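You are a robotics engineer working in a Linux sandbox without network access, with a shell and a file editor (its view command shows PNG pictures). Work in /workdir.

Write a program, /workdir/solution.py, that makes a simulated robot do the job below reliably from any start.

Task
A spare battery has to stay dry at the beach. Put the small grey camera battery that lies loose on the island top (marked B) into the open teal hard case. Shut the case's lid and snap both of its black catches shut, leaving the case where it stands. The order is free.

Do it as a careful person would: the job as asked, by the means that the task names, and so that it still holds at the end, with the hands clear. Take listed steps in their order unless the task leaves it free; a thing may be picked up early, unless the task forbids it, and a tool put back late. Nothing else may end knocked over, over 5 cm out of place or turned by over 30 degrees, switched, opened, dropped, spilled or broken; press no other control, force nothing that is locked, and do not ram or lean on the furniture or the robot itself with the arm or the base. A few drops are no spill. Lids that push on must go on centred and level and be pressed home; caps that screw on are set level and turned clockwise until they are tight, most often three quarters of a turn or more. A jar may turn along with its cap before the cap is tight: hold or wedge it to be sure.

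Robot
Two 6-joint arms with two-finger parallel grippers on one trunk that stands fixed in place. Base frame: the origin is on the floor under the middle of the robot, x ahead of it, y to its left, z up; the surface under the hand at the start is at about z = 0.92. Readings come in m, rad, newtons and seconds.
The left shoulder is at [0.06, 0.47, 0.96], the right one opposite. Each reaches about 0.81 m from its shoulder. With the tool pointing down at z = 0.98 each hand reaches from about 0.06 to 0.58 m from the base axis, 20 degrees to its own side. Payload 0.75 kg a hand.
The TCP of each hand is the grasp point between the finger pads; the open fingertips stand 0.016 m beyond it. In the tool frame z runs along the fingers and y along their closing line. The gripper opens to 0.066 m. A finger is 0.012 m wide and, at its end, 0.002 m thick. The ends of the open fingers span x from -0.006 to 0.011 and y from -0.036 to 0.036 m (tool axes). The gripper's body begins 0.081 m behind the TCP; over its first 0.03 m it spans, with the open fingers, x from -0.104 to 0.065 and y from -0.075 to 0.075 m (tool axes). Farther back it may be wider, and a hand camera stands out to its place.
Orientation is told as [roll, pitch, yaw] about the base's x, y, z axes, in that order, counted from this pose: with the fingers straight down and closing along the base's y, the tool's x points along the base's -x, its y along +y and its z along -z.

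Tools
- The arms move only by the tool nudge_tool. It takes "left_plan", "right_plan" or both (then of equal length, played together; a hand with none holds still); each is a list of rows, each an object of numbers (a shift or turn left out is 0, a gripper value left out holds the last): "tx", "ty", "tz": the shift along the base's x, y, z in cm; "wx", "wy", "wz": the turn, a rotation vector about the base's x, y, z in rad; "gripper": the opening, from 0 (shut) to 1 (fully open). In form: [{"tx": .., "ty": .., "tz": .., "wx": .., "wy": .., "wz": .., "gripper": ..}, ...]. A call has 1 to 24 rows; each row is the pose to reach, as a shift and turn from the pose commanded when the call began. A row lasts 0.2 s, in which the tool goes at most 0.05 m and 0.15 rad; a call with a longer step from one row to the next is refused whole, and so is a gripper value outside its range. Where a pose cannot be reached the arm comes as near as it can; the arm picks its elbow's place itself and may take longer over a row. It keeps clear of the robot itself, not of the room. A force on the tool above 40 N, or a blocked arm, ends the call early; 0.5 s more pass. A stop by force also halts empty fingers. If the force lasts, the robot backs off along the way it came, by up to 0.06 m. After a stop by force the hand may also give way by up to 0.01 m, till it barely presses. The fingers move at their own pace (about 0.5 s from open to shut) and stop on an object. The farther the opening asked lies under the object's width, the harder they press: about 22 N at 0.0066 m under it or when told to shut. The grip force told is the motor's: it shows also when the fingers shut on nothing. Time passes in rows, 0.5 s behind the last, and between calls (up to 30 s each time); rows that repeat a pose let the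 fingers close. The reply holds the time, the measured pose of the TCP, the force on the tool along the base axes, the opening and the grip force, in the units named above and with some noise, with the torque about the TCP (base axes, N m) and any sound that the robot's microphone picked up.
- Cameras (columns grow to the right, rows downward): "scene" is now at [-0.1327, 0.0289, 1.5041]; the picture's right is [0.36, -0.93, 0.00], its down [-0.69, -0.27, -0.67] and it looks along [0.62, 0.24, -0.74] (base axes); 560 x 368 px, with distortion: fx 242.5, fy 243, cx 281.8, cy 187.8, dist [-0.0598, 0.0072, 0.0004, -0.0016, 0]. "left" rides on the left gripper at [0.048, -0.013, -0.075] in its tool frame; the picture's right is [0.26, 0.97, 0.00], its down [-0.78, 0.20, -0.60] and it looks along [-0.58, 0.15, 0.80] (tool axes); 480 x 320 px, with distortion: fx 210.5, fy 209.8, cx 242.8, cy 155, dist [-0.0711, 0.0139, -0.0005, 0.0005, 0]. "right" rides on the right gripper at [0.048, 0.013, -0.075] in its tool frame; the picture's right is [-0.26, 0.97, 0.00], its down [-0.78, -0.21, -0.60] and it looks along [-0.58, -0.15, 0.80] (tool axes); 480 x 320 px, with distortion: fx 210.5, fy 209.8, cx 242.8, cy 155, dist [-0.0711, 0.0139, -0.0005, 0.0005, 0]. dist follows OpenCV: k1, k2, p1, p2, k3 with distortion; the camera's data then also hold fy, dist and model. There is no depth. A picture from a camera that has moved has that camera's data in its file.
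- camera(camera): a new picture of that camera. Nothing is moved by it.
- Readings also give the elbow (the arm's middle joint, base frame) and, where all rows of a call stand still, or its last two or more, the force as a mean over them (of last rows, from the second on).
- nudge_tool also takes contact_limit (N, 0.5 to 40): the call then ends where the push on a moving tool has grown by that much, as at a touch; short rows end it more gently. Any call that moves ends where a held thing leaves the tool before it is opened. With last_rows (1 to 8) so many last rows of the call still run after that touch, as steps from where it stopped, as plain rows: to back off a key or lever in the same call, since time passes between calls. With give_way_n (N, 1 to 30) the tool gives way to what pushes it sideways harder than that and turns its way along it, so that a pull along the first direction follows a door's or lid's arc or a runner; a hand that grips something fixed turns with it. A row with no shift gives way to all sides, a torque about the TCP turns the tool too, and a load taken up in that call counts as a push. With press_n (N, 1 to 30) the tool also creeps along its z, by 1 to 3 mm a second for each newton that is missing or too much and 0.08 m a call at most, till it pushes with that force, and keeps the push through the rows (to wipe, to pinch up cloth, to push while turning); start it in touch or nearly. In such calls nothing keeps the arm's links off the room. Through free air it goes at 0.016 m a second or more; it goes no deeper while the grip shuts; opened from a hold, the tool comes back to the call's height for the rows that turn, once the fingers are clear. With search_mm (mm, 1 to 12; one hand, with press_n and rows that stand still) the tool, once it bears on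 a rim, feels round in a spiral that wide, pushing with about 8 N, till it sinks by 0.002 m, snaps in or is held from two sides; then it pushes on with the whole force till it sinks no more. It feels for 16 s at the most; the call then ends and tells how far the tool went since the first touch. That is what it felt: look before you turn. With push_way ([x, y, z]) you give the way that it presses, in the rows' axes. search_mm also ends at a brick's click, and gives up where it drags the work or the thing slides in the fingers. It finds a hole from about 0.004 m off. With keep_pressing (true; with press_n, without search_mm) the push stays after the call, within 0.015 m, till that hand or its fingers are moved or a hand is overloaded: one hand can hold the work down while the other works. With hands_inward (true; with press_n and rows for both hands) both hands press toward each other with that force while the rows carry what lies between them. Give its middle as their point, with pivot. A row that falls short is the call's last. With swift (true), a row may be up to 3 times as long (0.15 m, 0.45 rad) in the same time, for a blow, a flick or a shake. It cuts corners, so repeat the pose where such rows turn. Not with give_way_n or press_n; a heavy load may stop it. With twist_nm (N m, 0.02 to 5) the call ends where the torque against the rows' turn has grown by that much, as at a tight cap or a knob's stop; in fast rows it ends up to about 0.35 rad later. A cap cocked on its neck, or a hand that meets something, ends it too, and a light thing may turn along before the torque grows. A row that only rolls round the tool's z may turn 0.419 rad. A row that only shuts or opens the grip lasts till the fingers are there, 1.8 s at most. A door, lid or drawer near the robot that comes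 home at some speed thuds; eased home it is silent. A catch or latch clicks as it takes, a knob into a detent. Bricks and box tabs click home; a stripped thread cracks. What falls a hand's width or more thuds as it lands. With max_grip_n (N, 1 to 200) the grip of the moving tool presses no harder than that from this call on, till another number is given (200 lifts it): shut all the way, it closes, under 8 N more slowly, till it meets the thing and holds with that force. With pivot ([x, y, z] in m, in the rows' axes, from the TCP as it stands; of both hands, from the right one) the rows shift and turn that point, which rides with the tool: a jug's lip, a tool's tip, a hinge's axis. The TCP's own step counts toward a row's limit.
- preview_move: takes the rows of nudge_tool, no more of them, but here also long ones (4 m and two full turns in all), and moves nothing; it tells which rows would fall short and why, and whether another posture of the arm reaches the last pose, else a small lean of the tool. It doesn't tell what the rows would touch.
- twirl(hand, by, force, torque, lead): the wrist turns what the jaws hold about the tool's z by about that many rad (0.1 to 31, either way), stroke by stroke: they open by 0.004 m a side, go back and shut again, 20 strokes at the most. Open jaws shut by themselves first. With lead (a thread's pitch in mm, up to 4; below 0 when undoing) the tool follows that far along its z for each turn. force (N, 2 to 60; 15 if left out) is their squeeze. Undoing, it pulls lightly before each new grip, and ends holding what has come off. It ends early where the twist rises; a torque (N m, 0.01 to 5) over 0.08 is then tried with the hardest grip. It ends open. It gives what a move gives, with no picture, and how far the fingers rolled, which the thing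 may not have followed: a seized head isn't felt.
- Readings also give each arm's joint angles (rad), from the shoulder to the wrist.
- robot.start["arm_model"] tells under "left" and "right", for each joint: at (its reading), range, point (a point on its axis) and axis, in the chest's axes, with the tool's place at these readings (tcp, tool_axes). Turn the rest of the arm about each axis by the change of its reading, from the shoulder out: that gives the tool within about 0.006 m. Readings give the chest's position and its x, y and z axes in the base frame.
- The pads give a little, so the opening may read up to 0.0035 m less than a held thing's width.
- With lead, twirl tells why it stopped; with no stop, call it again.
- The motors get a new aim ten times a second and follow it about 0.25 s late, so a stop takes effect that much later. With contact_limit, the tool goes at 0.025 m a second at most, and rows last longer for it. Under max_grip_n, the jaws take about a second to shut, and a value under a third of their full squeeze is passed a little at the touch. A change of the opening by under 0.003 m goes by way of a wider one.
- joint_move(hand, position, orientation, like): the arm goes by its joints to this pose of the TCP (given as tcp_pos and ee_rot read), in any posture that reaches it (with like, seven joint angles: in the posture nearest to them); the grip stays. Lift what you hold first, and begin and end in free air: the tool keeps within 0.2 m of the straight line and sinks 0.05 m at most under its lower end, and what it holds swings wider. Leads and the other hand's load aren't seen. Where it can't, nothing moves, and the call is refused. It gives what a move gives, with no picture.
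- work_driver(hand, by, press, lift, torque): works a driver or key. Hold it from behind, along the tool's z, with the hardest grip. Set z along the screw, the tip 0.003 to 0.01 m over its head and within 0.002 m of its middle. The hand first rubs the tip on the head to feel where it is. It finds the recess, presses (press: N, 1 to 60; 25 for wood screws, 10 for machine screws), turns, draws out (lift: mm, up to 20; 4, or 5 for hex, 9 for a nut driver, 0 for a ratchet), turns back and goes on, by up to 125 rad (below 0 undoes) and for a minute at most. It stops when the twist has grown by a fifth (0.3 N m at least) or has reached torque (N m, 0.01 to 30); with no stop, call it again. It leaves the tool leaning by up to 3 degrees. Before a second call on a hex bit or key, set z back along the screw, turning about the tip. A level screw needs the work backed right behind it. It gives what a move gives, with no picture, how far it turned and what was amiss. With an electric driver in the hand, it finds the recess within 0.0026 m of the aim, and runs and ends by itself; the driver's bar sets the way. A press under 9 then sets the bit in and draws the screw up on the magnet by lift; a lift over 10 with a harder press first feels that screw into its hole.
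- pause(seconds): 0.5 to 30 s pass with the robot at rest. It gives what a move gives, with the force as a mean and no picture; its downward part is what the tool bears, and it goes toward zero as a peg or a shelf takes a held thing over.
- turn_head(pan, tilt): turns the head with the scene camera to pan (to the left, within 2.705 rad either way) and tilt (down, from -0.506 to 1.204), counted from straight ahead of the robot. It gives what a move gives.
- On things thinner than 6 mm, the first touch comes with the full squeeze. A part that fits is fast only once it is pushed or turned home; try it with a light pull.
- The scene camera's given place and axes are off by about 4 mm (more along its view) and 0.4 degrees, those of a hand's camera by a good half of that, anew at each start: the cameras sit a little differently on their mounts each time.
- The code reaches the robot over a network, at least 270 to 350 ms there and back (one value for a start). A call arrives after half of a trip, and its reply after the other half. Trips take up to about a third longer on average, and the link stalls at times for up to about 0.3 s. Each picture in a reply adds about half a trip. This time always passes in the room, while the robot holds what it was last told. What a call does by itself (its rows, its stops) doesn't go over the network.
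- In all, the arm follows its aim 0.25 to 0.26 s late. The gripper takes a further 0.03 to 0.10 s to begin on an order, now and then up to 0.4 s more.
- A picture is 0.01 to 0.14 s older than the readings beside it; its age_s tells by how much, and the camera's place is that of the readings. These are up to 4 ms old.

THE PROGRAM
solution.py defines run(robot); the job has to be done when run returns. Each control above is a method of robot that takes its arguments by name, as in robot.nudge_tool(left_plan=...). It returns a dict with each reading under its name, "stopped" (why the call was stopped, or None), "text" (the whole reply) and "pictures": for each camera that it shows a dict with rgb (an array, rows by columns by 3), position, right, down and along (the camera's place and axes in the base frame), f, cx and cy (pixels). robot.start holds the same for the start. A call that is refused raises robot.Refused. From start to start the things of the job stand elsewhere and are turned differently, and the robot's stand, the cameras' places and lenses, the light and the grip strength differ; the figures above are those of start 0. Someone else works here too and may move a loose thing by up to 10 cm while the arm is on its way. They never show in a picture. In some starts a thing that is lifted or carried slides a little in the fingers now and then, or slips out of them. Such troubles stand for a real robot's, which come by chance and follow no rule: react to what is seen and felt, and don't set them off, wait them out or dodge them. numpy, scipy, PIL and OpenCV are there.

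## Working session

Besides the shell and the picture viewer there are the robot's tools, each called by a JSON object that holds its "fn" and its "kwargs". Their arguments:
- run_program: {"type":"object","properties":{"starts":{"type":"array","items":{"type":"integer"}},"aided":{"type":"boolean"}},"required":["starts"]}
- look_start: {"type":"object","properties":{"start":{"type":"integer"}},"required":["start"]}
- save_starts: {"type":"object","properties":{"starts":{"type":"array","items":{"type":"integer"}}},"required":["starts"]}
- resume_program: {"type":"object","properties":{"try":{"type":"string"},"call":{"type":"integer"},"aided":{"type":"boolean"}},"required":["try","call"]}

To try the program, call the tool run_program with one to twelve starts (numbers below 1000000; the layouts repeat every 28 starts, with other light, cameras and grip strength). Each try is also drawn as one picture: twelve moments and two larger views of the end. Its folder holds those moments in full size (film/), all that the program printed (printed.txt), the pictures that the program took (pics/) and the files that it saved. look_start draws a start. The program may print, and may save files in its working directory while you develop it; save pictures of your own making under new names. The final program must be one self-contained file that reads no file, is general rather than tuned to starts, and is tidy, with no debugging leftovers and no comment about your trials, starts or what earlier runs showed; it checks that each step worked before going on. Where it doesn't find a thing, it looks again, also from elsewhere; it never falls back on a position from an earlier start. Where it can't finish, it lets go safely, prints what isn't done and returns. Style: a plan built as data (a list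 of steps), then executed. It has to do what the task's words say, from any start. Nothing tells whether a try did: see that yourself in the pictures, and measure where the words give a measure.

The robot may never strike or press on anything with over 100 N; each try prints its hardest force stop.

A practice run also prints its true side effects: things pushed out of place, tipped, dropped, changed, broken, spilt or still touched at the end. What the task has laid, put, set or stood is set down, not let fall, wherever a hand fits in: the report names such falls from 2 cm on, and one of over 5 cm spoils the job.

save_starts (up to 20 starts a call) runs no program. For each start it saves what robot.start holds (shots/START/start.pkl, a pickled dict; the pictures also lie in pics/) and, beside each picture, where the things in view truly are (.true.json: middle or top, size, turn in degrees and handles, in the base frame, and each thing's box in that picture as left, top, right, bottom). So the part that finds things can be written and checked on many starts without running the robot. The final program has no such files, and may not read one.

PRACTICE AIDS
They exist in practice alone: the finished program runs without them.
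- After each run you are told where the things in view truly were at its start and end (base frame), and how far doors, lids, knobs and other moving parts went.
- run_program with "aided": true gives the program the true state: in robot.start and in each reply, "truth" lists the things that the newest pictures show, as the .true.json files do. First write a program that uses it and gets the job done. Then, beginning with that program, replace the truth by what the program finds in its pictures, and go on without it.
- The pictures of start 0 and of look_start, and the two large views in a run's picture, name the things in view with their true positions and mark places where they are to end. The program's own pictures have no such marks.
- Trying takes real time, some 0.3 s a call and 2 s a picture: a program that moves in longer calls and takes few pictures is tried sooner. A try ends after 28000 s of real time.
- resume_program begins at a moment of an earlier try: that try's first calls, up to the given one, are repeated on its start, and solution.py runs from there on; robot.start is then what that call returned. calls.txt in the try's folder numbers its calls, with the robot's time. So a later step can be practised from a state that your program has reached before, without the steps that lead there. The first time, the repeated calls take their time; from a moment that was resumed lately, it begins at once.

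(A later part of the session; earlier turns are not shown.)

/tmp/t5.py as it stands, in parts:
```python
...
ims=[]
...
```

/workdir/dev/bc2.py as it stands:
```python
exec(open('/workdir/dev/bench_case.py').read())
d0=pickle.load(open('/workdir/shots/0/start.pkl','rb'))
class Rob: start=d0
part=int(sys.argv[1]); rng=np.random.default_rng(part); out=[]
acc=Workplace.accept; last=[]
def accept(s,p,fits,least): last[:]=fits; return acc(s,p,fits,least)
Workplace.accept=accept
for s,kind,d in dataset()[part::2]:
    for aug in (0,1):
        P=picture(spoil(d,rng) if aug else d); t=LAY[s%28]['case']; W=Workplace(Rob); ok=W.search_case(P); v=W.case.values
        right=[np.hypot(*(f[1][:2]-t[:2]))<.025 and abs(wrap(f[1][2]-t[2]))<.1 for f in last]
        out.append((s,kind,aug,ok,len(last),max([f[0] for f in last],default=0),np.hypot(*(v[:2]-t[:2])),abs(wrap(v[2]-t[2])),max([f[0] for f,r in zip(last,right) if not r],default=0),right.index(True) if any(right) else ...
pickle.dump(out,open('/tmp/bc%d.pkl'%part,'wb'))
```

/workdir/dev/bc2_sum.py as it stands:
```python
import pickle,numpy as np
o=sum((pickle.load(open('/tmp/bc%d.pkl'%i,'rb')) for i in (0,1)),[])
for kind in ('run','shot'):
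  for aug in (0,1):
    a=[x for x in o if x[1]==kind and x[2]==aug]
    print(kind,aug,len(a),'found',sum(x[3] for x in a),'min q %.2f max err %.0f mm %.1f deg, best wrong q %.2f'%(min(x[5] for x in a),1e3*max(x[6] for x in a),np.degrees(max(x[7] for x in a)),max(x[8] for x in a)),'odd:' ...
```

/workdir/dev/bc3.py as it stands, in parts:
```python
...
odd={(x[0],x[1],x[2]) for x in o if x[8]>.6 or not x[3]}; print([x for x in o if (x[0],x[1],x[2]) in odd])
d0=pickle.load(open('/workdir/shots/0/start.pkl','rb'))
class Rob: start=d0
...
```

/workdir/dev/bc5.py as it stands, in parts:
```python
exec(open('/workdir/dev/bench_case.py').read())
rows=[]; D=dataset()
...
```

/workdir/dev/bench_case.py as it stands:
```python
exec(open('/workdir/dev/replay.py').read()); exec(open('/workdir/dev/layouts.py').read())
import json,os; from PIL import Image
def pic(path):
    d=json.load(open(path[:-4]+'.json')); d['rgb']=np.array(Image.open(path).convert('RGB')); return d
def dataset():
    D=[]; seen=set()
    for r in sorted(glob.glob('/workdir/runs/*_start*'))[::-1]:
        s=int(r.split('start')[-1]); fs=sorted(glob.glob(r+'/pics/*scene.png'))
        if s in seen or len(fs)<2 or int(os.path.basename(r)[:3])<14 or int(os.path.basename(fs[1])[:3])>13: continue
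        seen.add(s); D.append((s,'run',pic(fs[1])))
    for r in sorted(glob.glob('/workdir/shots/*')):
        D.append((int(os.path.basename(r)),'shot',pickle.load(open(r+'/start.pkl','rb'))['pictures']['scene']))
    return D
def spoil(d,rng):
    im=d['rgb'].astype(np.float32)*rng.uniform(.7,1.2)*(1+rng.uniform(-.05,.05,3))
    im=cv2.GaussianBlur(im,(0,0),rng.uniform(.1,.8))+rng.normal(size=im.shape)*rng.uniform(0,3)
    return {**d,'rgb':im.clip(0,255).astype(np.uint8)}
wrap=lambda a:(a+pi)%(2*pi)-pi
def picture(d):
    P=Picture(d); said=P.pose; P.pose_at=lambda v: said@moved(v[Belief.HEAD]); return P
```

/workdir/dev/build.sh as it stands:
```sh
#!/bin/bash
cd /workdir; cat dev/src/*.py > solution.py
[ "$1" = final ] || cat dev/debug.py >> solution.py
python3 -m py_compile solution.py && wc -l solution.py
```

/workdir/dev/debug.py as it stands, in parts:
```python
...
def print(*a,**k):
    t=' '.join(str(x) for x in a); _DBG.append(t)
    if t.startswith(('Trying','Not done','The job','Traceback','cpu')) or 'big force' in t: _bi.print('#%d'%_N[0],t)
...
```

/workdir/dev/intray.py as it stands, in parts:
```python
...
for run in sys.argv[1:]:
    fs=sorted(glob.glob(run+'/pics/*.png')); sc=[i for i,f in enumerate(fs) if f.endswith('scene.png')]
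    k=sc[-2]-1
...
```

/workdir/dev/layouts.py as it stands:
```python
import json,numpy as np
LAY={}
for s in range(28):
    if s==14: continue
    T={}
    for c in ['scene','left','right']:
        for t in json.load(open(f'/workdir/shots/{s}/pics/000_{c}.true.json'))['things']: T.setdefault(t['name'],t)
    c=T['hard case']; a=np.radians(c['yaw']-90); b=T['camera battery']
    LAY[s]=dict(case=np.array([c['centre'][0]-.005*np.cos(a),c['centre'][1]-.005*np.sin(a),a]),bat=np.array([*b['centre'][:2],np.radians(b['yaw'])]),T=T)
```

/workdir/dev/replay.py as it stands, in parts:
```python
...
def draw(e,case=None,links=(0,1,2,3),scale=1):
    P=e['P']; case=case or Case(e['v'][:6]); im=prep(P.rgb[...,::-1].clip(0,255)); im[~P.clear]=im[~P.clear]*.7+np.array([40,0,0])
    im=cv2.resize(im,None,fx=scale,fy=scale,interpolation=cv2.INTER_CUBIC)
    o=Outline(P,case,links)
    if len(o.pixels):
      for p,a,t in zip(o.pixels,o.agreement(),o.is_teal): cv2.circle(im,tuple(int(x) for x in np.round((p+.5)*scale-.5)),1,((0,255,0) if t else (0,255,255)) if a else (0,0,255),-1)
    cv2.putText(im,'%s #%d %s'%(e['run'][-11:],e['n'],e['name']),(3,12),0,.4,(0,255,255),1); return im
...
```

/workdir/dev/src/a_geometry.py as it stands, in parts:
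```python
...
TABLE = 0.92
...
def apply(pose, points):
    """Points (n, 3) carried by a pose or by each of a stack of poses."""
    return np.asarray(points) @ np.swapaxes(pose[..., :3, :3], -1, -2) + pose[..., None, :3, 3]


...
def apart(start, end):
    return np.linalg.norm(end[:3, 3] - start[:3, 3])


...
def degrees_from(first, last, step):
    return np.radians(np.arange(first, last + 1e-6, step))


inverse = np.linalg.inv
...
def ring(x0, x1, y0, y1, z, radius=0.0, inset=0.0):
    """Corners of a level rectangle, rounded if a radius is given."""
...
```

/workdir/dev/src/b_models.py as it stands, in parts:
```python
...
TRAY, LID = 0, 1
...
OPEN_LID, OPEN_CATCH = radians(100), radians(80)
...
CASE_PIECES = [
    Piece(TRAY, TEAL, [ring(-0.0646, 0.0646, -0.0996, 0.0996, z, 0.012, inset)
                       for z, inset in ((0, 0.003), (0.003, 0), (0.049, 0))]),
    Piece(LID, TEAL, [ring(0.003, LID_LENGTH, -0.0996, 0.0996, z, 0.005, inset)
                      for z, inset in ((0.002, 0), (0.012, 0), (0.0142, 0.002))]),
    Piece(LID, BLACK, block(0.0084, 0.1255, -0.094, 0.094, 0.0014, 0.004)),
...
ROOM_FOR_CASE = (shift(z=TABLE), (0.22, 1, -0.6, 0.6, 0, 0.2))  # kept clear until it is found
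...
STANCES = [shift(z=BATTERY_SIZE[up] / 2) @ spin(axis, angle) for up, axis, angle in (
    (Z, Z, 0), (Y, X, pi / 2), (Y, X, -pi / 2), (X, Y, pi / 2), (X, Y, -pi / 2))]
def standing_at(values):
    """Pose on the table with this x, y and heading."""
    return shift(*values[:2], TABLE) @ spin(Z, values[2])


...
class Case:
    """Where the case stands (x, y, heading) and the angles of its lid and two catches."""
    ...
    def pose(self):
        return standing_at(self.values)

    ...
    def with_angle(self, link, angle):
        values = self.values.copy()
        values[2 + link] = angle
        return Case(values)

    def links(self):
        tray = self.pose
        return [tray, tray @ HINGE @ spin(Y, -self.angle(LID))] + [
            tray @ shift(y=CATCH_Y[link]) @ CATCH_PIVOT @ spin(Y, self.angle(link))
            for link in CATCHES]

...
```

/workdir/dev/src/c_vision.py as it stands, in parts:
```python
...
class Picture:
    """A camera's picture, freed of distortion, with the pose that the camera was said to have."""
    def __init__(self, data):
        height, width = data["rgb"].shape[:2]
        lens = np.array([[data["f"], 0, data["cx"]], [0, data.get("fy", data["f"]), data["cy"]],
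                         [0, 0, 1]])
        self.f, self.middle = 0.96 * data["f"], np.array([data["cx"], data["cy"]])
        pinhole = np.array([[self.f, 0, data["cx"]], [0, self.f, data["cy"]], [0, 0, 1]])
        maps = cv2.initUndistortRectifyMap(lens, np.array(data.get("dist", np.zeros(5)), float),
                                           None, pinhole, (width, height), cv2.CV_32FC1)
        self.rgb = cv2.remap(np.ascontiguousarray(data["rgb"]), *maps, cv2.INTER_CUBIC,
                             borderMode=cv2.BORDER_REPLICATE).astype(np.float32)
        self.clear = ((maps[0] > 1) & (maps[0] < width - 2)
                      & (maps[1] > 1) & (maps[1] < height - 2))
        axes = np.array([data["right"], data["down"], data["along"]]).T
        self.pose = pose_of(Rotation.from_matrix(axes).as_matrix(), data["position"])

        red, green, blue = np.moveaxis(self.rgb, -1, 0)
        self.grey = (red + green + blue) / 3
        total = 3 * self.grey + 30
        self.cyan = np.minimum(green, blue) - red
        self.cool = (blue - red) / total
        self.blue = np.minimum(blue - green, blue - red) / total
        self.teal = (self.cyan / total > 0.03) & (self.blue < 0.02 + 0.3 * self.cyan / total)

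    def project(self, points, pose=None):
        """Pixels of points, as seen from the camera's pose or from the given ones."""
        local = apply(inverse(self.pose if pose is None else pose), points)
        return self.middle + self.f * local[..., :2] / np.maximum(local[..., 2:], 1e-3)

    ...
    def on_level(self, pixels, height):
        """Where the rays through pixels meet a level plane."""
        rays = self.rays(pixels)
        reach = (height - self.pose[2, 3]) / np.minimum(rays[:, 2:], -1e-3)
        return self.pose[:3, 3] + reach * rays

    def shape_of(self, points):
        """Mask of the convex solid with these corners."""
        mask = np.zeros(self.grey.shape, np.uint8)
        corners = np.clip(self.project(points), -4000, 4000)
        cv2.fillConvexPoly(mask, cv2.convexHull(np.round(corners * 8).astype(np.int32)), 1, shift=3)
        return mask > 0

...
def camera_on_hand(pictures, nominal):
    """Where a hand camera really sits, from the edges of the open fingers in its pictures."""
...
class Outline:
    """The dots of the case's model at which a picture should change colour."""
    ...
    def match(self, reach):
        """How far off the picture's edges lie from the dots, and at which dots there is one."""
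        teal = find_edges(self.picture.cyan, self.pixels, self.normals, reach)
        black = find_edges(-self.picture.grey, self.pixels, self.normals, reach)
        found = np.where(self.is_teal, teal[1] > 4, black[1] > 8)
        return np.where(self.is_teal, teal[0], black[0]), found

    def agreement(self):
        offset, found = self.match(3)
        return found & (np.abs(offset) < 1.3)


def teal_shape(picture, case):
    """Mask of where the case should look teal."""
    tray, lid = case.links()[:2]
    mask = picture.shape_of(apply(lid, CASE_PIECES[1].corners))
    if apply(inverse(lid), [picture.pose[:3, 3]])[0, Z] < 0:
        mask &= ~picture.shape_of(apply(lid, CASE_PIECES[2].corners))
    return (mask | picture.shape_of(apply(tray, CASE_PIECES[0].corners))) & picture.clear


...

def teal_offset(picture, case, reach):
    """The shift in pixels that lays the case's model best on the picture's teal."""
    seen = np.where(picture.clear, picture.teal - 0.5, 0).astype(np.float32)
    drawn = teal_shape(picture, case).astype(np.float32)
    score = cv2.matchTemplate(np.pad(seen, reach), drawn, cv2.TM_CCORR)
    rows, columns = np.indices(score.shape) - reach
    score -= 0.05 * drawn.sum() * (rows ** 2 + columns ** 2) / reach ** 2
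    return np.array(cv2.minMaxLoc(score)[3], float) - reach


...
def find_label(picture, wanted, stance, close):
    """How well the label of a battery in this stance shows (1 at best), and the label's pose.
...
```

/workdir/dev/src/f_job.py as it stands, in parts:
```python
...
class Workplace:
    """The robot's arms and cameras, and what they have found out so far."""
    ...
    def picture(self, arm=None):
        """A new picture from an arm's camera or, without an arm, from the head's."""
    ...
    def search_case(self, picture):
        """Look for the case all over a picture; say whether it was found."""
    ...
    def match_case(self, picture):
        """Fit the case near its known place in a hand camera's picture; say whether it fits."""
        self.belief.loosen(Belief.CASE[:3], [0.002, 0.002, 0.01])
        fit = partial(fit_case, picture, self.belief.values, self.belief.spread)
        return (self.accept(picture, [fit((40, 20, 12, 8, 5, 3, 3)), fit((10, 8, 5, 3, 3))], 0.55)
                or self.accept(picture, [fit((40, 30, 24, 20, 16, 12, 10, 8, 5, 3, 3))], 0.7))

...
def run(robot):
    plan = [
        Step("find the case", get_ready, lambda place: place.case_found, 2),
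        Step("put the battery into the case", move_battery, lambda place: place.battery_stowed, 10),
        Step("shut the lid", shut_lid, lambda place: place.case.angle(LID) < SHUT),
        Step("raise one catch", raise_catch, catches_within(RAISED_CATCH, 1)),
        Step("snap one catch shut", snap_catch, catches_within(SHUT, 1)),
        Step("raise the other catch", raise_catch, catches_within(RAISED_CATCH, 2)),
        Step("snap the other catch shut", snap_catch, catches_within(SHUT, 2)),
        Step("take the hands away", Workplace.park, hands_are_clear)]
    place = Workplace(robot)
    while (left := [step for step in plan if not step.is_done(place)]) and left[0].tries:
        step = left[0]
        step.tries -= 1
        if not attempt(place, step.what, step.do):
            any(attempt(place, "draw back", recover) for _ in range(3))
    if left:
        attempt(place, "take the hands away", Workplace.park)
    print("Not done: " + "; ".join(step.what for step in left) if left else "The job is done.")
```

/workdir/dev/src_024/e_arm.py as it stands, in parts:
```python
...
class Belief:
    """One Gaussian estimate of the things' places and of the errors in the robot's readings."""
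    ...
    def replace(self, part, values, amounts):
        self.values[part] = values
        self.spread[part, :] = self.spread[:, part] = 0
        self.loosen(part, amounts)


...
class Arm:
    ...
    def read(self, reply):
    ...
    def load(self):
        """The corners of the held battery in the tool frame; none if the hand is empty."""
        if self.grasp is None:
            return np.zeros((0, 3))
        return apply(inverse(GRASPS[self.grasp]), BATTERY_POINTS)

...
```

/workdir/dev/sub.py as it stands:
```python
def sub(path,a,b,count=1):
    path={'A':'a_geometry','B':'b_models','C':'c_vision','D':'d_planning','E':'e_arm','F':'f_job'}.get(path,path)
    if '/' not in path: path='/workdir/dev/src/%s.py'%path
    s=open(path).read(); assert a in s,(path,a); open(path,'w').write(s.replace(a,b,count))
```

View /workdir/dev/m.png

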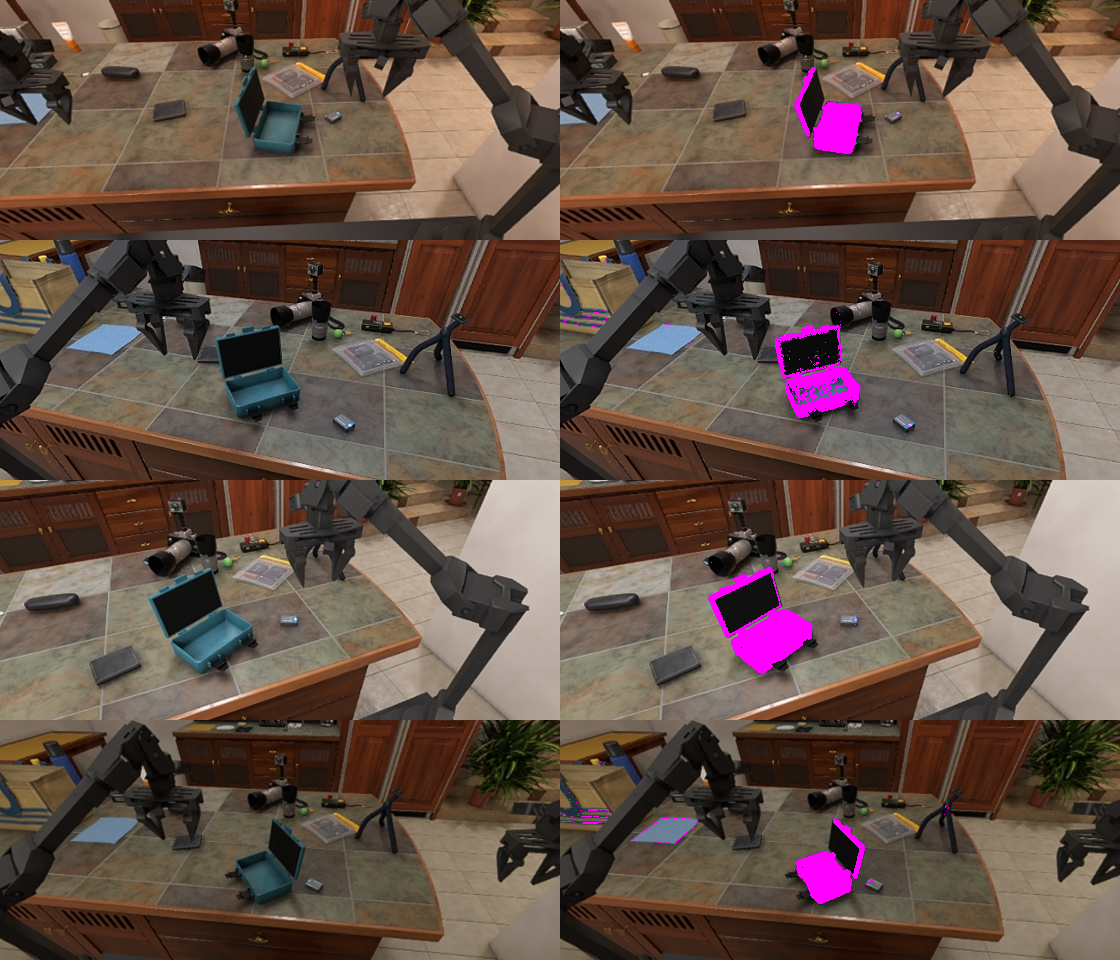

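```bash
cd /workdir; python3 - <<'EOF'
import sys; sys.path.insert(0,'/workdir/dev')
from sub import sub
s=open('/workdir/dev/src/c_vision.py').read()
a=s.index('def teal_shape(picture, case):'); b=s.index('def teal_offset(')
s=s[:a]+'''def lining_shape(picture, case):
    """Mask of where the black lining of the lid should show."""
    lid = case.links()[LID]
    faces_camera = apply(inverse(lid), [picture.pose[:3, 3]])[0, Z] < 0
    return picture.shape_of(apply(lid, CASE_PIECES[2].corners)) & picture.clear & faces_camera


def teal_shape(picture, case):
    """Mask of where the case should look teal."""
    tray, lid = (picture.shape_of(apply(link, piece.corners))
                 for link, piece in zip(case.links()[:2], CASE_PIECES))
    return (tray | lid & ~lining_shape(picture, case)) & picture.clear


def teal_patch(picture):
    """The largest patch of teal that lies over the part of the table within reach."""
    labels, count = ndimage.label(ndimage.binary_dilation(picture.teal, iterations=3))
    best = np.zeros_like(picture.teal)
    for label in 1 + np.argsort(-np.bincount(labels.ravel(), minlength=count + 1)[1:])[:6]:
        patch = picture.teal & picture.clear & (labels == label)
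        if patch.sum() > max(150, best.sum()):
            x, y, _ = picture.on_level(np.argwhere(patch).mean(axis=0)[::-1], TABLE + 0.05)[0]
            if 0.1 < x < 0.9 and abs(y) < 0.5:
                best = patch
    return best


def rough_cases(picture, headings, lid_angles, catch_angles):
    """Stands of the case, best first, at which its model covers the picture's teal patch."""
    patch = teal_patch(picture)
    if not patch.any():
        return []
    middle = picture.on_level(np.argwhere(patch).mean(axis=0)[::-1], TABLE + 0.05)[0, :2]
    black, scored = picture.grey < 0.55 * np.median(picture.grey[patch]), []
    for heading, lid in product(headings, lid_angles):
        case = Case(np.r_[middle, heading, lid, catch_angles])
        for _ in range(2):
            drawn = cv2.moments(teal_shape(picture, case).astype(np.uint8), True)
            pixel = np.array([drawn["m10"], drawn["m01"]]) / max(drawn["m00"], 1)
            case.values[:2] += middle - picture.on_level(pixel, TABLE + 0.05)[0, :2]
        teal, lining = teal_shape(picture, case), lining_shape(picture, case)
        borne_out = np.count_nonzero(teal & picture.teal | lining & black)
        scored.append((borne_out / np.count_nonzero(teal | lining | patch), case))
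    return [case for _, case in sorted(scored, key=lambda pair: -pair[0])]


'''+s[b:]
s=s.replace('(self.blue < 0.02 + 0.3 * self.cyan / total)','(self.blue < 0.04 + 0.3 * self.cyan / total)')
open('/workdir/dev/src/c_vision.py','w').write(s)
EOF
export OMP_NUM_THREADS=1 OPENBLAS_NUM_THREADS=1
timeout 575 python3 dev/bc2.py 0 & timeout 575 python3 dev/bc2.py 1; wait; python3 dev/bc2_sum.py
```

```text
run 0 41 found 41 min q 0.85 max err 17 mm 1.2 deg, best wrong q 0.73 odd: 
run 1 41 found 41 min q 0.80 max err 16 mm 1.3 deg, best wrong q 0.69 odd: 
shot 0 107 found 107 min q 0.81 max err 18 mm 1.2 deg, best wrong q 0.62 odd: 
shot 1 107 found 107 min q 0.79 max err 15 mm 1.5 deg, best wrong q 0.60 odd: 112021(L21) n24 first right 0 q0.79; 84001(L1) n4 first right 2 q0.88; 84018(L18) n24 first right 0 q0.80;
```

```bash
cd /workdir; cat > dev/bc6.py <<'EOF'
exec(open('/workdir/dev/bench_case.py').read())
d0=pickle.load(open('/workdir/shots/0/start.pkl','rb'))
class Rob: start=d0
rng=np.random.default_rng(0); acc=Workplace.accept; last=[]
def accept(s,p,fits,least): last[:]=fits; return acc(s,p,fits,least)
Workplace.accept=accept
if sys.argv[1]=='lid':
    res=[]
    for r in sorted(glob.glob('/workdir/runs/02[3-8]_start*')+glob.glob('/workdir/runs/01[678]_start*')):
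        if 'The job is done' not in open(r+'/printed.txt').read(): continue
        s=int(r.split('start')[-1]); P=picture(spoil(pic(sorted(glob.glob(r+'/pics/*scene.png'))[-1]),rng)); t=LAY[s%28]['case']
        W=Workplace(Rob); W.case_found=True; W.belief.replace(Belief.CASE,np.r_[t,OPEN_LID,OPEN_CATCH,OPEN_CATCH],.01); ok=W.search_case(P); v=W.case.values
        res.append((s,ok,len(last),max(f[0] for f in last),1e3*np.hypot(*(v[:2]-t[:2])),np.degrees(abs(wrap(v[2]-t[2]))),np.degrees(v[3])))
    a=np.array(res,float); np.set_printoptions(precision=2); print('lid',len(a),'min',a.min(0)[1:],'max',a.max(0)[1:])
else:
    res=[]
    for s,kind,d in dataset():
        P=picture(d); L=LAY[s%28]; W=Workplace(Rob); W.belief.replace(Belief.CASE,np.r_[L['case'],OPEN_LID,OPEN_CATCH,OPEN_CATCH],.01)
        q,lab=find_label(P,W.on_table,STANCES[0],False)
        res.append((s,kind,q,99 if lab is None else 1e3*np.hypot(*(lab[:2,3]-L['bat'][:2])),0 if lab is None else np.degrees(abs(wrap(np.arctan2(lab[1,0],lab[0,0])-L['bat'][2])))))
    good=[r for r in res if r[2]>=.7 and r[3]<25 and r[4]<15]; print('battery',len(res),'good',len(good),'q',np.percentile([r[2] for r in good],[0,10,50])*100,'max err',max(r[3] for r in good).round(),max(r[4] for r in good).round())
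    print(' '.join('%d(L%d,%s) q%.2f e%.0f a%.0f;'%(r[0],r[0]%28,*r[1:]) for r in res if r not in good))
    import inspect
    for run in sorted(glob.glob('/workdir/runs/01[679]_start*')+glob.glob('/workdir/runs/02[67]_start*')):
        t=open(run+'/dbg.txt').read().split('\n'); ns=[int(t[i-1].split()[0][1:]) for i,l in enumerate(t) if 'in tray' in l and 'fit q' in t[i-1]]
        try: es=load(run)
        except Exception: continue
        for e in es:
            if e['n'] in ns and e['name']!='scene':
                P=e['P']; case=Case(e['v'][:6]); mouth=P.shape_of(apply(case.pose,ring(-.055,.055,-.09,.09,.05))); lid=case.links()[LID]
                if apply(inverse(lid),[P.pose[:3,3]])[0,Z]>0: mouth&=~P.shape_of(apply(lid,CASE_PIECES[1].corners))
                out=[]
                for lim in (.02,.04):
                    tot=3*P.grey+30; teal=(P.cyan/tot>.03)&(P.blue<lim+.3*P.cyan/tot)
                    c=np.sort(np.bincount(ndimage.label(ndimage.binary_opening(mouth&P.clear&~teal))[0].ravel(),minlength=3)[1:])[::-1]
                    out+=list(c[:2]*(apart(P.pose,case.pose)/P.f)**2/(.052*.036))
                print('%.2f>%.2f(%.2f)'%(out[0],out[2],out[3]),end=' ')
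EOF
export OMP_NUM_THREADS=1 OPENBLAS_NUM_THREADS=1
timeout 575 python3 dev/bc6.py lid > /tmp/a.txt & timeout 575 python3 dev/bc6.py bat > /tmp/b.txt; wait; cat /tmp/a.txt /tmp/b.txt | cut -c1-2500
```

```text
battery 148 good 142 q [73.2 81.1 84.2] max err 19.0 6.0
11205(L5,run) q0.65 e262 a44; 2805(L5,run) q0.65 e237 a44; 28005(L5,shot) q0.66 e252 a47; 5(L5,shot) q0.65 e613 a18; 56005(L5,shot) q0.70 e578 a153; 84005(L5,shot) q0.64 e220 a45;
1.47>1.37(0.12) 1.29>1.20(0.00) 1.47>1.22(0.11) 1.31>1.01(0.09) 1.61>1.18(0.14) 0.94>0.74(0.08) 1.62>1.49(0.09) 1.37>1.21(0.07) 1.50>1.32(0.06) 1.36>1.16(0.10) 1.39>1.31(0.02) 1.53>1.47(0.00) 1.75>1.61(0.05) 1.36>1.24(0.04) 1.38>1.12(0.05) 1.51>1.31(0.07) 1.34>1.22(0.05) 1.34>1.09(0.05) 0.70>0.52(0.05) 0.26>0.16(0.06) 0.00>0.00(0.00) 2.03>1.43(0.20) 1.56>1.52(0.00) 1.31>1.13(0.10) Traceback (most recent call last):
  File "/workdir/dev/bc6.py", line 11, in <module>
    s=int(r.split('start')[-1]); P=picture(spoil(pic(sorted(glob.glob(r+'/pics/*scene.png'))[-1]),rng)); t=LAY[s%28]['case']
                                                     ~~~~~~~~~~~~~~~~~~~~~~~~~~~~~~~~~~~~~~~^^^^
IndexError: list index out of range
```

```bash
cd /workdir; sed -i "s/        if 'The job is done' not in open(r+'\/printed.txt').read(): continue/        if 'The job is done' not in open(r+'\/printed.txt').read() or not glob.glob(r+'\/pics\/*scene.png'): continue/" dev/bc6.py
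cat > dev/bc7.py <<'EOF'
exec(open('/workdir/dev/bench_case.py').read())
d0=pickle.load(open('/workdir/shots/0/start.pkl','rb'))
np.set_printoptions(precision=2)
res=[]
for s,kind,d in dataset():
    P=picture(d); L=LAY[s%28]; cp=inverse(standing_at(L['case']))
    def want(p):
        x,y,_=apply(cp,[p])[0]
        return .15<p[0]<.85 and abs(p[1])<.6 and not(abs(x)<.06 and abs(y)<.095) and np.hypot(*(p[:2]-L['bat'][:2]))>.06
    q,lab=find_label(P,want,STANCES[0],False)
    if lab is not None: res.append((q,s,*lab[:2,3]))
res.sort(reverse=True); print('false labels:',' '.join('%.2f %d (%.2f %.2f);'%r for r in res[:14]))
print('within x<.78,|y|<.5:',' '.join('%.2f %d (%.2f %.2f);'%r for r in [r for r in res if r[2]<.78 and abs(r[3])<.5][:8]))
# in-tray pictures of the unaided runs
class Rob:
    start=d0; nxt=None
    def camera(s,camera): return {'pictures':{camera:pic(s.nxt)}}
keep=[]
for r in sorted(glob.glob('/workdir/runs/02[03458]_start*')+glob.glob('/workdir/runs/018_start*')):
    fs=sorted(glob.glob(r+'/pics/*.png')); sc=[i for i,f in enumerate(fs) if f.endswith('scene.png')]
    if len(sc)<3 or 'The job is done' not in open(r+'/printed.txt').read(): continue
    s=int(r.split('start')[-1]); rob=Rob(); W=Workplace(rob); W.case_found=True; rob.nxt=fs[sc[-2]-1]; side=rob.nxt.split('_')[-1][:-4]
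    a=W.arms[side=='right']; a.mount=camera_on_hand([Picture(pic(f)) for f in [f for f in fs if f.endswith(side+'.png')][:2]],a.nominal_mount)
    W.belief.replace(Belief.CASE,np.r_[LAY[s%28]['case'],OPEN_LID,OPEN_CATCH,OPEN_CATCH],[.004,.004,.02,.03,.03,.03]); P=W.picture(a)
    if W.match_case(P): P.pose_at=None; keep.append((s,P.__dict__,W.case.values))
    else: print('no fit',s)
pickle.dump(keep,open('/tmp/intray.pkl','wb')); print(len(keep))
EOF
export OMP_NUM_THREADS=1 OPENBLAS_NUM_THREADS=1
timeout 575 python3 dev/bc6.py lid > /tmp/a.txt & timeout 575 python3 dev/bc7.py > /tmp/b.txt; wait; cat /tmp/a.txt /tmp/b.txt | cut -c1-1500
cat > dev/bc8.py <<'EOF'
exec(open('/workdir/dev/bench_case.py').read())
out=[]
for s,d,v in pickle.load(open('/tmp/intray.pkl','rb')):
    P=Picture.__new__(Picture); P.__dict__=d; case=Case(v); mouth=P.shape_of(apply(case.pose,ring(-.055,.055,-.09,.09,.05))); lid=case.links()[LID]
    if apply(inverse(lid),[P.pose[:3,3]])[0,Z]>0: mouth&=~P.shape_of(apply(lid,CASE_PIECES[1].corners))
    tot=3*P.grey+30; cy=P.cyan/tot; o=[]; med=np.median(cy[mouth&P.clear])
    for teal in ((cy>.03)&(P.blue<.02+.3*cy),(cy>.03)&(P.blue<.04+.3*cy),(cy>.4*med)&(P.blue<.04+.3*cy)):
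        c=np.sort(np.bincount(ndimage.label(ndimage.binary_opening(mouth&P.clear&~teal))[0].ravel(),minlength=3)[1:])[::-1]
        o+=list(c[:2]*(apart(P.pose,case.pose)/P.f)**2/(.052*.036))
    out.append([s,med,np.median((P.blue-.3*cy)[mouth&P.clear])]+o)
a=np.array(out); np.set_printoptions(precision=2); print('start cyan blue | old | new | relative'); print(a[np.argsort(a[:,5])][:5]); print('max',a.max(0)[1:]); print('min',a.min(0)[1:])
EOF
python3 dev/bc8.py
```

```text
lid 33 min [ 1.    4.    0.87  1.56  0.01 -0.73] max [ 1.    4.    1.   14.83  1.07  1.52]
false labels: 0.73 56017 (0.85 0.44); 0.72 56004 (0.82 0.49); 0.70 56005 (0.84 0.50); 0.70 84006 (0.84 -0.03); 0.70 56001 (0.86 0.59); 0.70 11217 (0.81 0.46); 0.69 56007 (0.83 0.15); 0.69 84004 (0.76 0.57); 0.69 0 (0.77 -0.25); 0.68 25 (0.83 0.38); 0.68 15 (0.85 -0.05); 0.68 28021 (0.84 0.60); 0.67 28100 (0.79 0.51); 0.67 28016 (0.83 0.57);
within x<.78,|y|<.5: 0.69 0 (0.77 -0.25); 0.67 84017 (0.78 -0.07); 0.67 56012 (0.76 -0.13); 0.67 84009 (0.44 0.49); 0.66 28001 (0.70 0.03); 0.66 28005 (0.76 0.17); 0.66 56021 (0.77 0.24); 0.66 56022 (0.76 0.10);
33
start cyan blue | old | new | relative
[[11218.       0.16    -0.03     0.85     0.01     0.64     0.08     0.9      0.01]
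 [ 8400.       0.11    -0.02     1.3      0.02     1.02     0.07     1.06     0.07]
 [11209.       0.11    -0.03     1.03     0.       1.03     0.       1.05     0.  ]
 [ 2805.       0.12    -0.03     1.31     0.       1.05     0.08     1.08     0.14]
 [11210.       0.1     -0.03     1.27     0.02     1.05     0.07     1.08     0.07]]
max [0.16 0.01 1.73 0.03 1.59 0.19 1.76 0.35]
min [ 0.09 -0.03  0.85  0.    0.64  0.    0.9   0.  ]
```

```bash
cd /workdir; python3 - <<'EOF'
import sys; sys.path.insert(0,'/workdir/dev')
from sub import sub
sub('F','0.15 < point[X] < 0.85 and abs(point[Y]) < 0.6 and','0.15 < point[X] < 0.78 and abs(point[Y]) < 0.5 and')
sub('F','''        self.close_looks = []  # whether each close look since the last grip showed the battery''','''        self.sightings = []  # whether each sighting of the battery since its last grip held good''')
sub('F','close_looks','sightings',99)
sub('F','''            return grasp, path, to_tray
    raise Setback''','''            return grasp, path, to_tray
    place.sightings.append(False)
    raise Setback''')
EOF
grep -n "sightings" dev/src/f_job.py; awk 'length>100' dev/src/*.py; dev/build.sh; cat >> solution.py <<'EOF'

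_sc=Workplace.search_case
def _blind(s,pic):
    if pic is s.overview and not s.case_found: print('BLIND'); return False
    return _sc(s,pic)
Workplace.search_case=_blind
EOF
```

```text
15:        self.sightings = []  # whether each sighting of the battery since its last grip held good
172:        if self.sightings and self.sightings[-1]:
174:        if self.sightings.count(False) < 2 and self.see_battery(self.overview, self.on_table):
188:        self.sightings.append(self.see_battery(
190:        if not self.sightings[-1]:
220:    place.sightings, place.battery_astray = [], True
260:    place.sightings.append(False)
1602 solution.py
```

{"fn": "run_program", "kwargs": {"starts": [11216,3], "aided": true}}

```text
start 11216: the program ran to its end; ended at 236 s after 131 calls; force stops 0; side effects: none; picture: runs/033_start11216/film.png
truly, at the start (base frame, m): camera battery middle [0.504, -0.106, 0.929], turned 108.0 degrees; hard case middle [0.511, 0.274, 0.945], turned -33.0 degrees; hard case lid middle [0.562, 0.352, 1.037], turned to 100.4 degrees (shut 0.0, open 120.0); left case catch middle [0.417, 0.23, 0.948], turned to 80.0 degrees (shut 0.0, open 80.0); right case catch middle [0.509, 0.17, 0.948], turned to 80.0 degrees (shut 0.0, open 80.0)
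truly, at the end (base frame, m): hard case middle [0.516, 0.271, 0.945], turned -33.0 degrees; hard case lid middle [0.518, 0.274, 0.977], turned to -0.0 degrees (shut 0.0, open 120.0); left case catch middle [0.428, 0.235, 0.967], turned to 20.2 degrees (shut 0.0, open 80.0); right case catch middle [0.525, 0.182, 0.969], turned to 0.0 degrees (shut 0.0, open 80.0)
truly, parts that move: hard case lid turns from 0 (shut) to 120 (open) degrees: 100.4 at the start, -0 to 100.5 on the way, -0 at the end; left case catch turns from 0 (shut) to 80 (open) degrees: 80 at the start, 20.1 to 80 on the way, 20.2 at the end; right case catch turns from 0 (shut) to 80 (open) degrees: 80 at the start, 0 to 80 on the way, 0 at the end; tripod leg turns from -60 (shut) to 60 (open) degrees: -0 at the start, -0 to -0 on the way, -0 at the end; tripod leg turns from -60 (shut) to 60 (open) degrees: -0 at the start, -0 to -0 on the way, -0 at the end; tripod leg turns from -60 (shut) to 60 (open) degrees: 0 at the start, 0 to 0 on the way, 0 at the end; tripod leg turns from -60 (shut) to 60 (open) degrees: -0 at the start, -0 to -0 on the way, -0 at the end; tripod leg turns from -60 (shut) to 60 (open) degrees: -0 at the start, -0 to -0 on the way, -0 at the end
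#131 The job is done.
#131 cpu 18

start 3: the program ran to its end; ended at 241 s after 132 calls; force stops 0; side effects: none; picture: runs/033_start3/film.png
truly, at the start (base frame, m): camera battery middle [0.433, -0.231, 0.929], turned -12.0 degrees; hard case middle [0.398, -0.041, 0.945], turned 106.0 degrees; hard case lid middle [0.309, -0.066, 1.037], turned to 100.4 degrees (shut 0.0, open 120.0); left case catch middle [0.497, -0.069, 0.948], turned to 80.0 degrees (shut 0.0, open 80.0); right case catch middle [0.467, 0.036, 0.948], turned to 80.0 degrees (shut 0.0, open 80.0); wallet middle [0.554, 0.19, 0.929], turned -76.0 degrees
truly, at the end (base frame, m): hard case middle [0.4, -0.04, 0.945], turned 106.0 degrees; hard case lid middle [0.396, -0.041, 0.977], turned to -0.0 degrees (shut 0.0, open 120.0); left case catch middle [0.482, -0.073, 0.969], turned to 0.1 degrees (shut 0.0, open 80.0); right case catch middle [0.452, 0.032, 0.969], turned to 0.0 degrees (shut 0.0, open 80.0)
truly, parts that move: hard case lid turns from 0 (shut) to 120 (open) degrees: 100.4 at the start, -0 to 100.4 on the way, -0 at the end; left case catch turns from 0 (shut) to 80 (open) degrees: 80 at the start, 0.1 to 80 on the way, 0.1 at the end; right case catch turns from 0 (shut) to 80 (open) degrees: 80 at the start, 0 to 80 on the way, 0 at the end; island top drawer slides from 0 (shut) to 380 (open) mm: 0 at the start, 0 to 0 on the way, 0 at the end; tripod leg turns from -60 (shut) to 60 (open) degrees: 0 at the start, 0 to 0 on the way, 0 at the end; tripod leg turns from -60 (shut) to 60 (open) degrees: -0 at the start, -0 to -0 on the way, -0 at the end; tripod leg turns from -60 (shut) to 60 (open) degrees: -0 at the start, -0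 to -0 on the way, -0 at the end; short lens zoom ring turns from 0 (shut) to 80 (open) degrees: 0 at the start, 0 to 0 on the way, 0 at the end
#23    #23 big force right [21.7, 25.0, 8.4]
#132 The job is done.
#132 cpu 19
```

```bash
cd /workdir; awk '/== #[0-9]+ raise_catch/{f=1} f' runs/033_start11216/dbg.txt | cut -c1-200 | grep -v "glide {} err" | tail -62; grep -n "big force" -B6 -A3 runs/033_start3/dbg.txt | cut -c1-160
```

```text
== #76 raise_catch
  path left cost 0.5 heading 95 lean 45 open 0.066
   #78 go_to left err [-4.7 -0.1 -0.1]
 #79 fit q [0.84, 0.84] hand shift [-0.4  0.2 -1.9] case 0.515 0.283 -122.3 ang [-0.2 81.2 80.4] err [-3.   6.5] 0.7 true -0.0 80.0 80.0 dq[ -1.  12. -11.  40.  51. 109.]
   #81 glide {'step': 0.03} err [ 0.9 -0.2  0.6]
 #82 fit q [0.8, 0.8] hand shift [-0.   0.4  0. ] case 0.514 0.283 -122.3 ang [-0.3 81.3 80.7] err [-3.3  6.8] 0.7 true -0.0 80.0 80.0 dq[ -1.  12. -10.  41.  51. 110.]
   #82 settle err [ 1.3 -0.4  0.6]
   #90 glide {'step': 0.012} err [-0.1 -0.4 -0.3]
   #91 glide {'step': 0.08} err [-0.7 -2.   5.3]
 #92 fit q [0.77, 0.77] hand shift [-0.1 -1.  -0.2] case 0.515 0.283 -122.2 ang [-0.3 81.2 80.7] err [-2.7  7.6] 0.8 true -0.0 20.1 80.0 dq[ -1.  12. -10.  42.  52. 111.]
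   catch 2 0
== #92 raise_catch
  path left cost 1.2 heading 110 lean 45 open 0.066
   #93 go_to left err [-3.6  1.5 -7.3]
 #94 fit q [0.89, 0.89] hand shift [-0.3  0.   0.5] case 0.515 0.283 -122.1 ang [-0.2  0.  80.7] err [-2.9  7.4] 0.9 true -0.0 20.1 80.0 dq[ -0.  11. -10.  43.  50. 110.]
   #96 glide {'step': 0.03} err [ 0.2 -0.   0.1]
 #97 fit q [0.75, 0.75] hand shift [-0.   0.4  0.5] case 0.514 0.283 -122.2 ang [-0.2  0.4 80.9] err [-3.3  7.6] 0.8 true -0.0 20.1 80.0 dq[ -0.   9.  -9.  42.  49. 110.]
   #97 settle err [ 0.6 -0.2  0.6]
   #106 glide {'step': 0.012} err [-1.2  0.8  0.3]
   #107 glide {'step': 0.08} err [ 0.2 -4.   4.8]
 #108 fit q [0.92, 0.92] hand shift [-0.5 -0.6 -0.6] case 0.514 0.282 -122.0 ang [-0.2  0.3 80.8] err [-3.5  7.1] 1.0 true -0.0 20.2 21.6 dq[ -0.  10.  -8.  42.  49. 109.]
   catch 3 18
== #108 snap_catch
  path left cost 0.6 heading 144 lean 26 open 0.066
   #109 go_to left err [-0.9  0.4  0.9]
 #110 fit q [0.88, 0.88] hand shift [1.5 0.5 0.1] case 0.514 0.284 -122.1 ang [-0.2  0.3 15. ] err [-3.5  8.5] 0.9 true -0.0 20.2 21.6 dq[ -5.  10.  -7.  52.  52. 103.]
   #113 glide {'step': 0.03} err [0.3 1.  1.1]
 #114 fit q [0.82, 0.82] hand shift [-1.3  0.8  0. ] case 0.514 0.283 -122.3 ang [-0.2  0.3 14.8] err [-4.1  8. ] 0.7 true -0.0 20.2 21.6 dq[ -4.  11.  -8.  53.  51. 102.]
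   #117 settle err [ 0.6 -0.2 -0.6]
   #126 nudge_tool ['heard: click']
 #129 fit q [0.89, 0.89] hand shift [ 1.  -1.7 -0.5] case 0.515 0.283 -121.9 ang [-0.2  0.3 14.7] err [-3.9  7.9] 1.1 true -0.0 20.2 0.0 dq[ -4.  11.  -8.  52.  51. 102.]
   catch 3 0
   #130 go_to left err [-2.8  4.2 11.9]
The job is done.
cpu 18
17- #16 battery True stance [0] 0.436 -0.235 hand shift [1.  1.2 0.3] err [ 3.4 -4.4  0. ] 1 tilt 0
18-   #17 settle err [-0.1  0.2  0.7]
19-   #20 glide {'touching': True} err [1.2 0.5 0.3]
20-   #21 grip 0.000 -> 0.0350 33N
21-   #22 glide {'step': 0.04} err [ 0.   1.5 -8.4]
22-  path right cost 2.8 heading -30 lean 5 open 0.052
23:   #23 big force right [21.7, 25.0, 8.4]
24-   #23 go_to right err [ 0.1 -0.6 -0.8]
25- #24 fit q [0.72, 0.72] hand shift [-1.2 -1.4  0.2] case 0.396 -0.045 17.9 ang [100.   79.8  79.7] err [ 2.7 -2.7] 1.9 true 100.4 80.0 80.0 dq[ -0.   2.   2.
26-   #25 settle err [ 0.5 -0.5  0.4]
```

```bash
cd /workdir; cat > dev/ck.py <<'EOF'
import glob,re,collections
lift=[];snap=[];stray=[]
for p in sorted(glob.glob('/workdir/runs/*/dbg.txt')):
    run=p.split('/')[-2]
    if int(run[:3])<14: continue
    L=open(p).read().split('\n'); step=None; click=0
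    for i,l in enumerate(L):
        m=re.match(r'== #\d+ (\w+)',l)
        if m: step=m.group(1); click=0
        if 'click' in l:
            click+=1
            if step!='snap_catch': stray.append((run,step))
        m=re.match(r'   catch (\d) (\S+)',l)
        if m:
            t=re.search(r'true (\S+) (\S+) (\S+)',L[i-1])
            if not t or t.group(int(m.group(1)))=='None': continue
            true=float(t.group(int(m.group(1)))); read=None if m.group(2)=='None' else int(m.group(2))
            (lift if step=='raise_catch' else snap).append((run,true,read,click))
print('lift',len(lift),'read:',sorted(collections.Counter((round(t/10)*10,r) for _,t,r,_ in lift).items(),key=str))
print('snap',len(snap),'(true,read,clicks):',sorted(collections.Counter((round(t/5)*5,r,c) for _,t,r,c in snap).items(),key=str))
print('clicks elsewhere',stray)
EOF
python3 dev/ck.py; cat > dev/ck2.py <<'EOF'
exec(open('/workdir/dev/replay.py').read())
e=[e for e in load('/workdir/runs/033_start11216') if e['n']==92][0]; c=Case(e['v'][:6])
print([(int(a),int(o.sum()),len(o)) for a in np.arange(0,41,5) for o in [Outline(e['P'],c.with_angle(2,radians(a)),[2]).agreement()]])
px=e['P'].project(c.links()[2][None,:3,3])[0]; x,y=int(px[0]),int(px[1]); ims=[]
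for a in (0,20):
    im=draw(e,c.with_angle(2,radians(a)),(2,),scale=4); ims.append(im[max(0,4*y-220):4*y+180,max(0,4*x-220):4*x+220])
full=cv2.resize(draw(e,c.with_angle(2,radians(20))),None,fx=ims[0].shape[0]/320,fy=ims[0].shape[0]/320)
cv2.imwrite('dev/m.png',np.hstack([full[:ims[0].shape[0]]]+ims).astype(np.uint8))
EOF
python3 dev/ck2.py
```

```text
lift 79 read: [((20, 0), 1), ((20, 18), 7), ((20, 20), 24), ((20, 22), 28), ((20, 25), 11), ((20, None), 8)]
snap 72 (true,read,clicks): [((0, 0, 0), 2), ((0, 0, 1), 55), ((0, 18, 1), 1), ((0, 2, 1), 13), ((0, 20, 1), 1)]
clicks elsewhere []
[(0, 17, 50), (5, 8, 51), (10, 8, 52), (15, 11, 50), (20, 11, 45), (25, 7, 46), (30, 9, 36), (35, 5, 47), (40, 12, 48)]
```

View /workdir/dev/m.png

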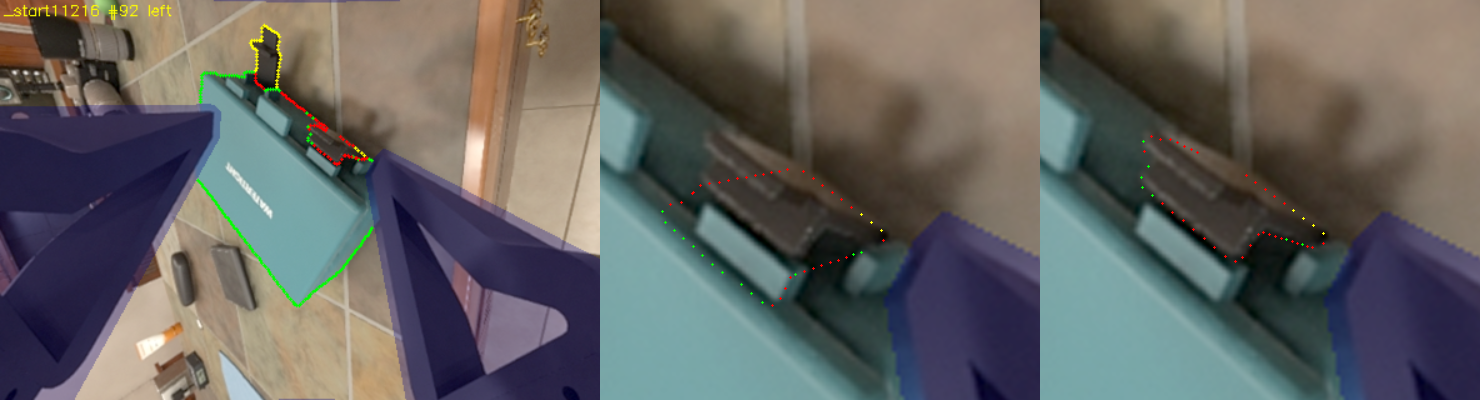

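```bash
cd /workdir; cat > dev/ck3.py <<'EOF'
exec(open('/workdir/dev/replay.py').read())
import re
rows=[]
for run in sorted(glob.glob('/workdir/runs/*/log.pkl')):
    run=run[:-8]
    if int(run.split('/')[-1][:3])<16: continue
    L=open(run+'/dbg.txt').read().split('\n'); want={}
    for i,l in enumerate(L):
        m=re.match(r'   catch (\d) (\S+)',l); t=m and re.search(r'#(\d+) fit.*true (\S+) (\S+) (\S+)',L[i-1])
        if t and t.group(int(m.group(1))+1)!='None': want[int(t.group(1))]=(int(m.group(1)),float(t.group(int(m.group(1))+1)))
    try: es=load(run)
    except Exception: continue
    for e in es:
        if e['n'] in want and e['name']!='scene':
            link,true=want.pop(e['n']); c=Case(e['v'][:6]); angles=degrees_from(0,80,2.5)
            ag=[Outline(e['P'],c.with_angle(link,a),[link]).agreement() for a in angles]; b=np.argmax([np.sum(a-.4) for a in ag])
            rows.append((true,np.degrees(angles[b]),ag[b].sum(),ag[b].mean() if len(ag[b]) else 0))
a=np.array(rows); np.set_printoptions(precision=2); bad=np.abs(a[:,0]-a[:,1])>8
print(len(a),'wrong (true, read, dots, share):\n',a[bad]); g=a[~bad]; print('right, weakest shares',np.sort(g[:,3])[:16])
EOF
python3 dev/ck3.py
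```

```text
97 wrong (true, read, dots, share):
 [[ 0.   17.5   9.    0.24]
 [ 0.   20.   11.    0.25]
 [20.1   0.   17.    0.34]]
right, weakest shares [0.38 0.44 0.45 0.47 0.49 0.49 0.5  0.5  0.51 0.51 0.52 0.54 0.56 0.56 0.56 0.56]
```

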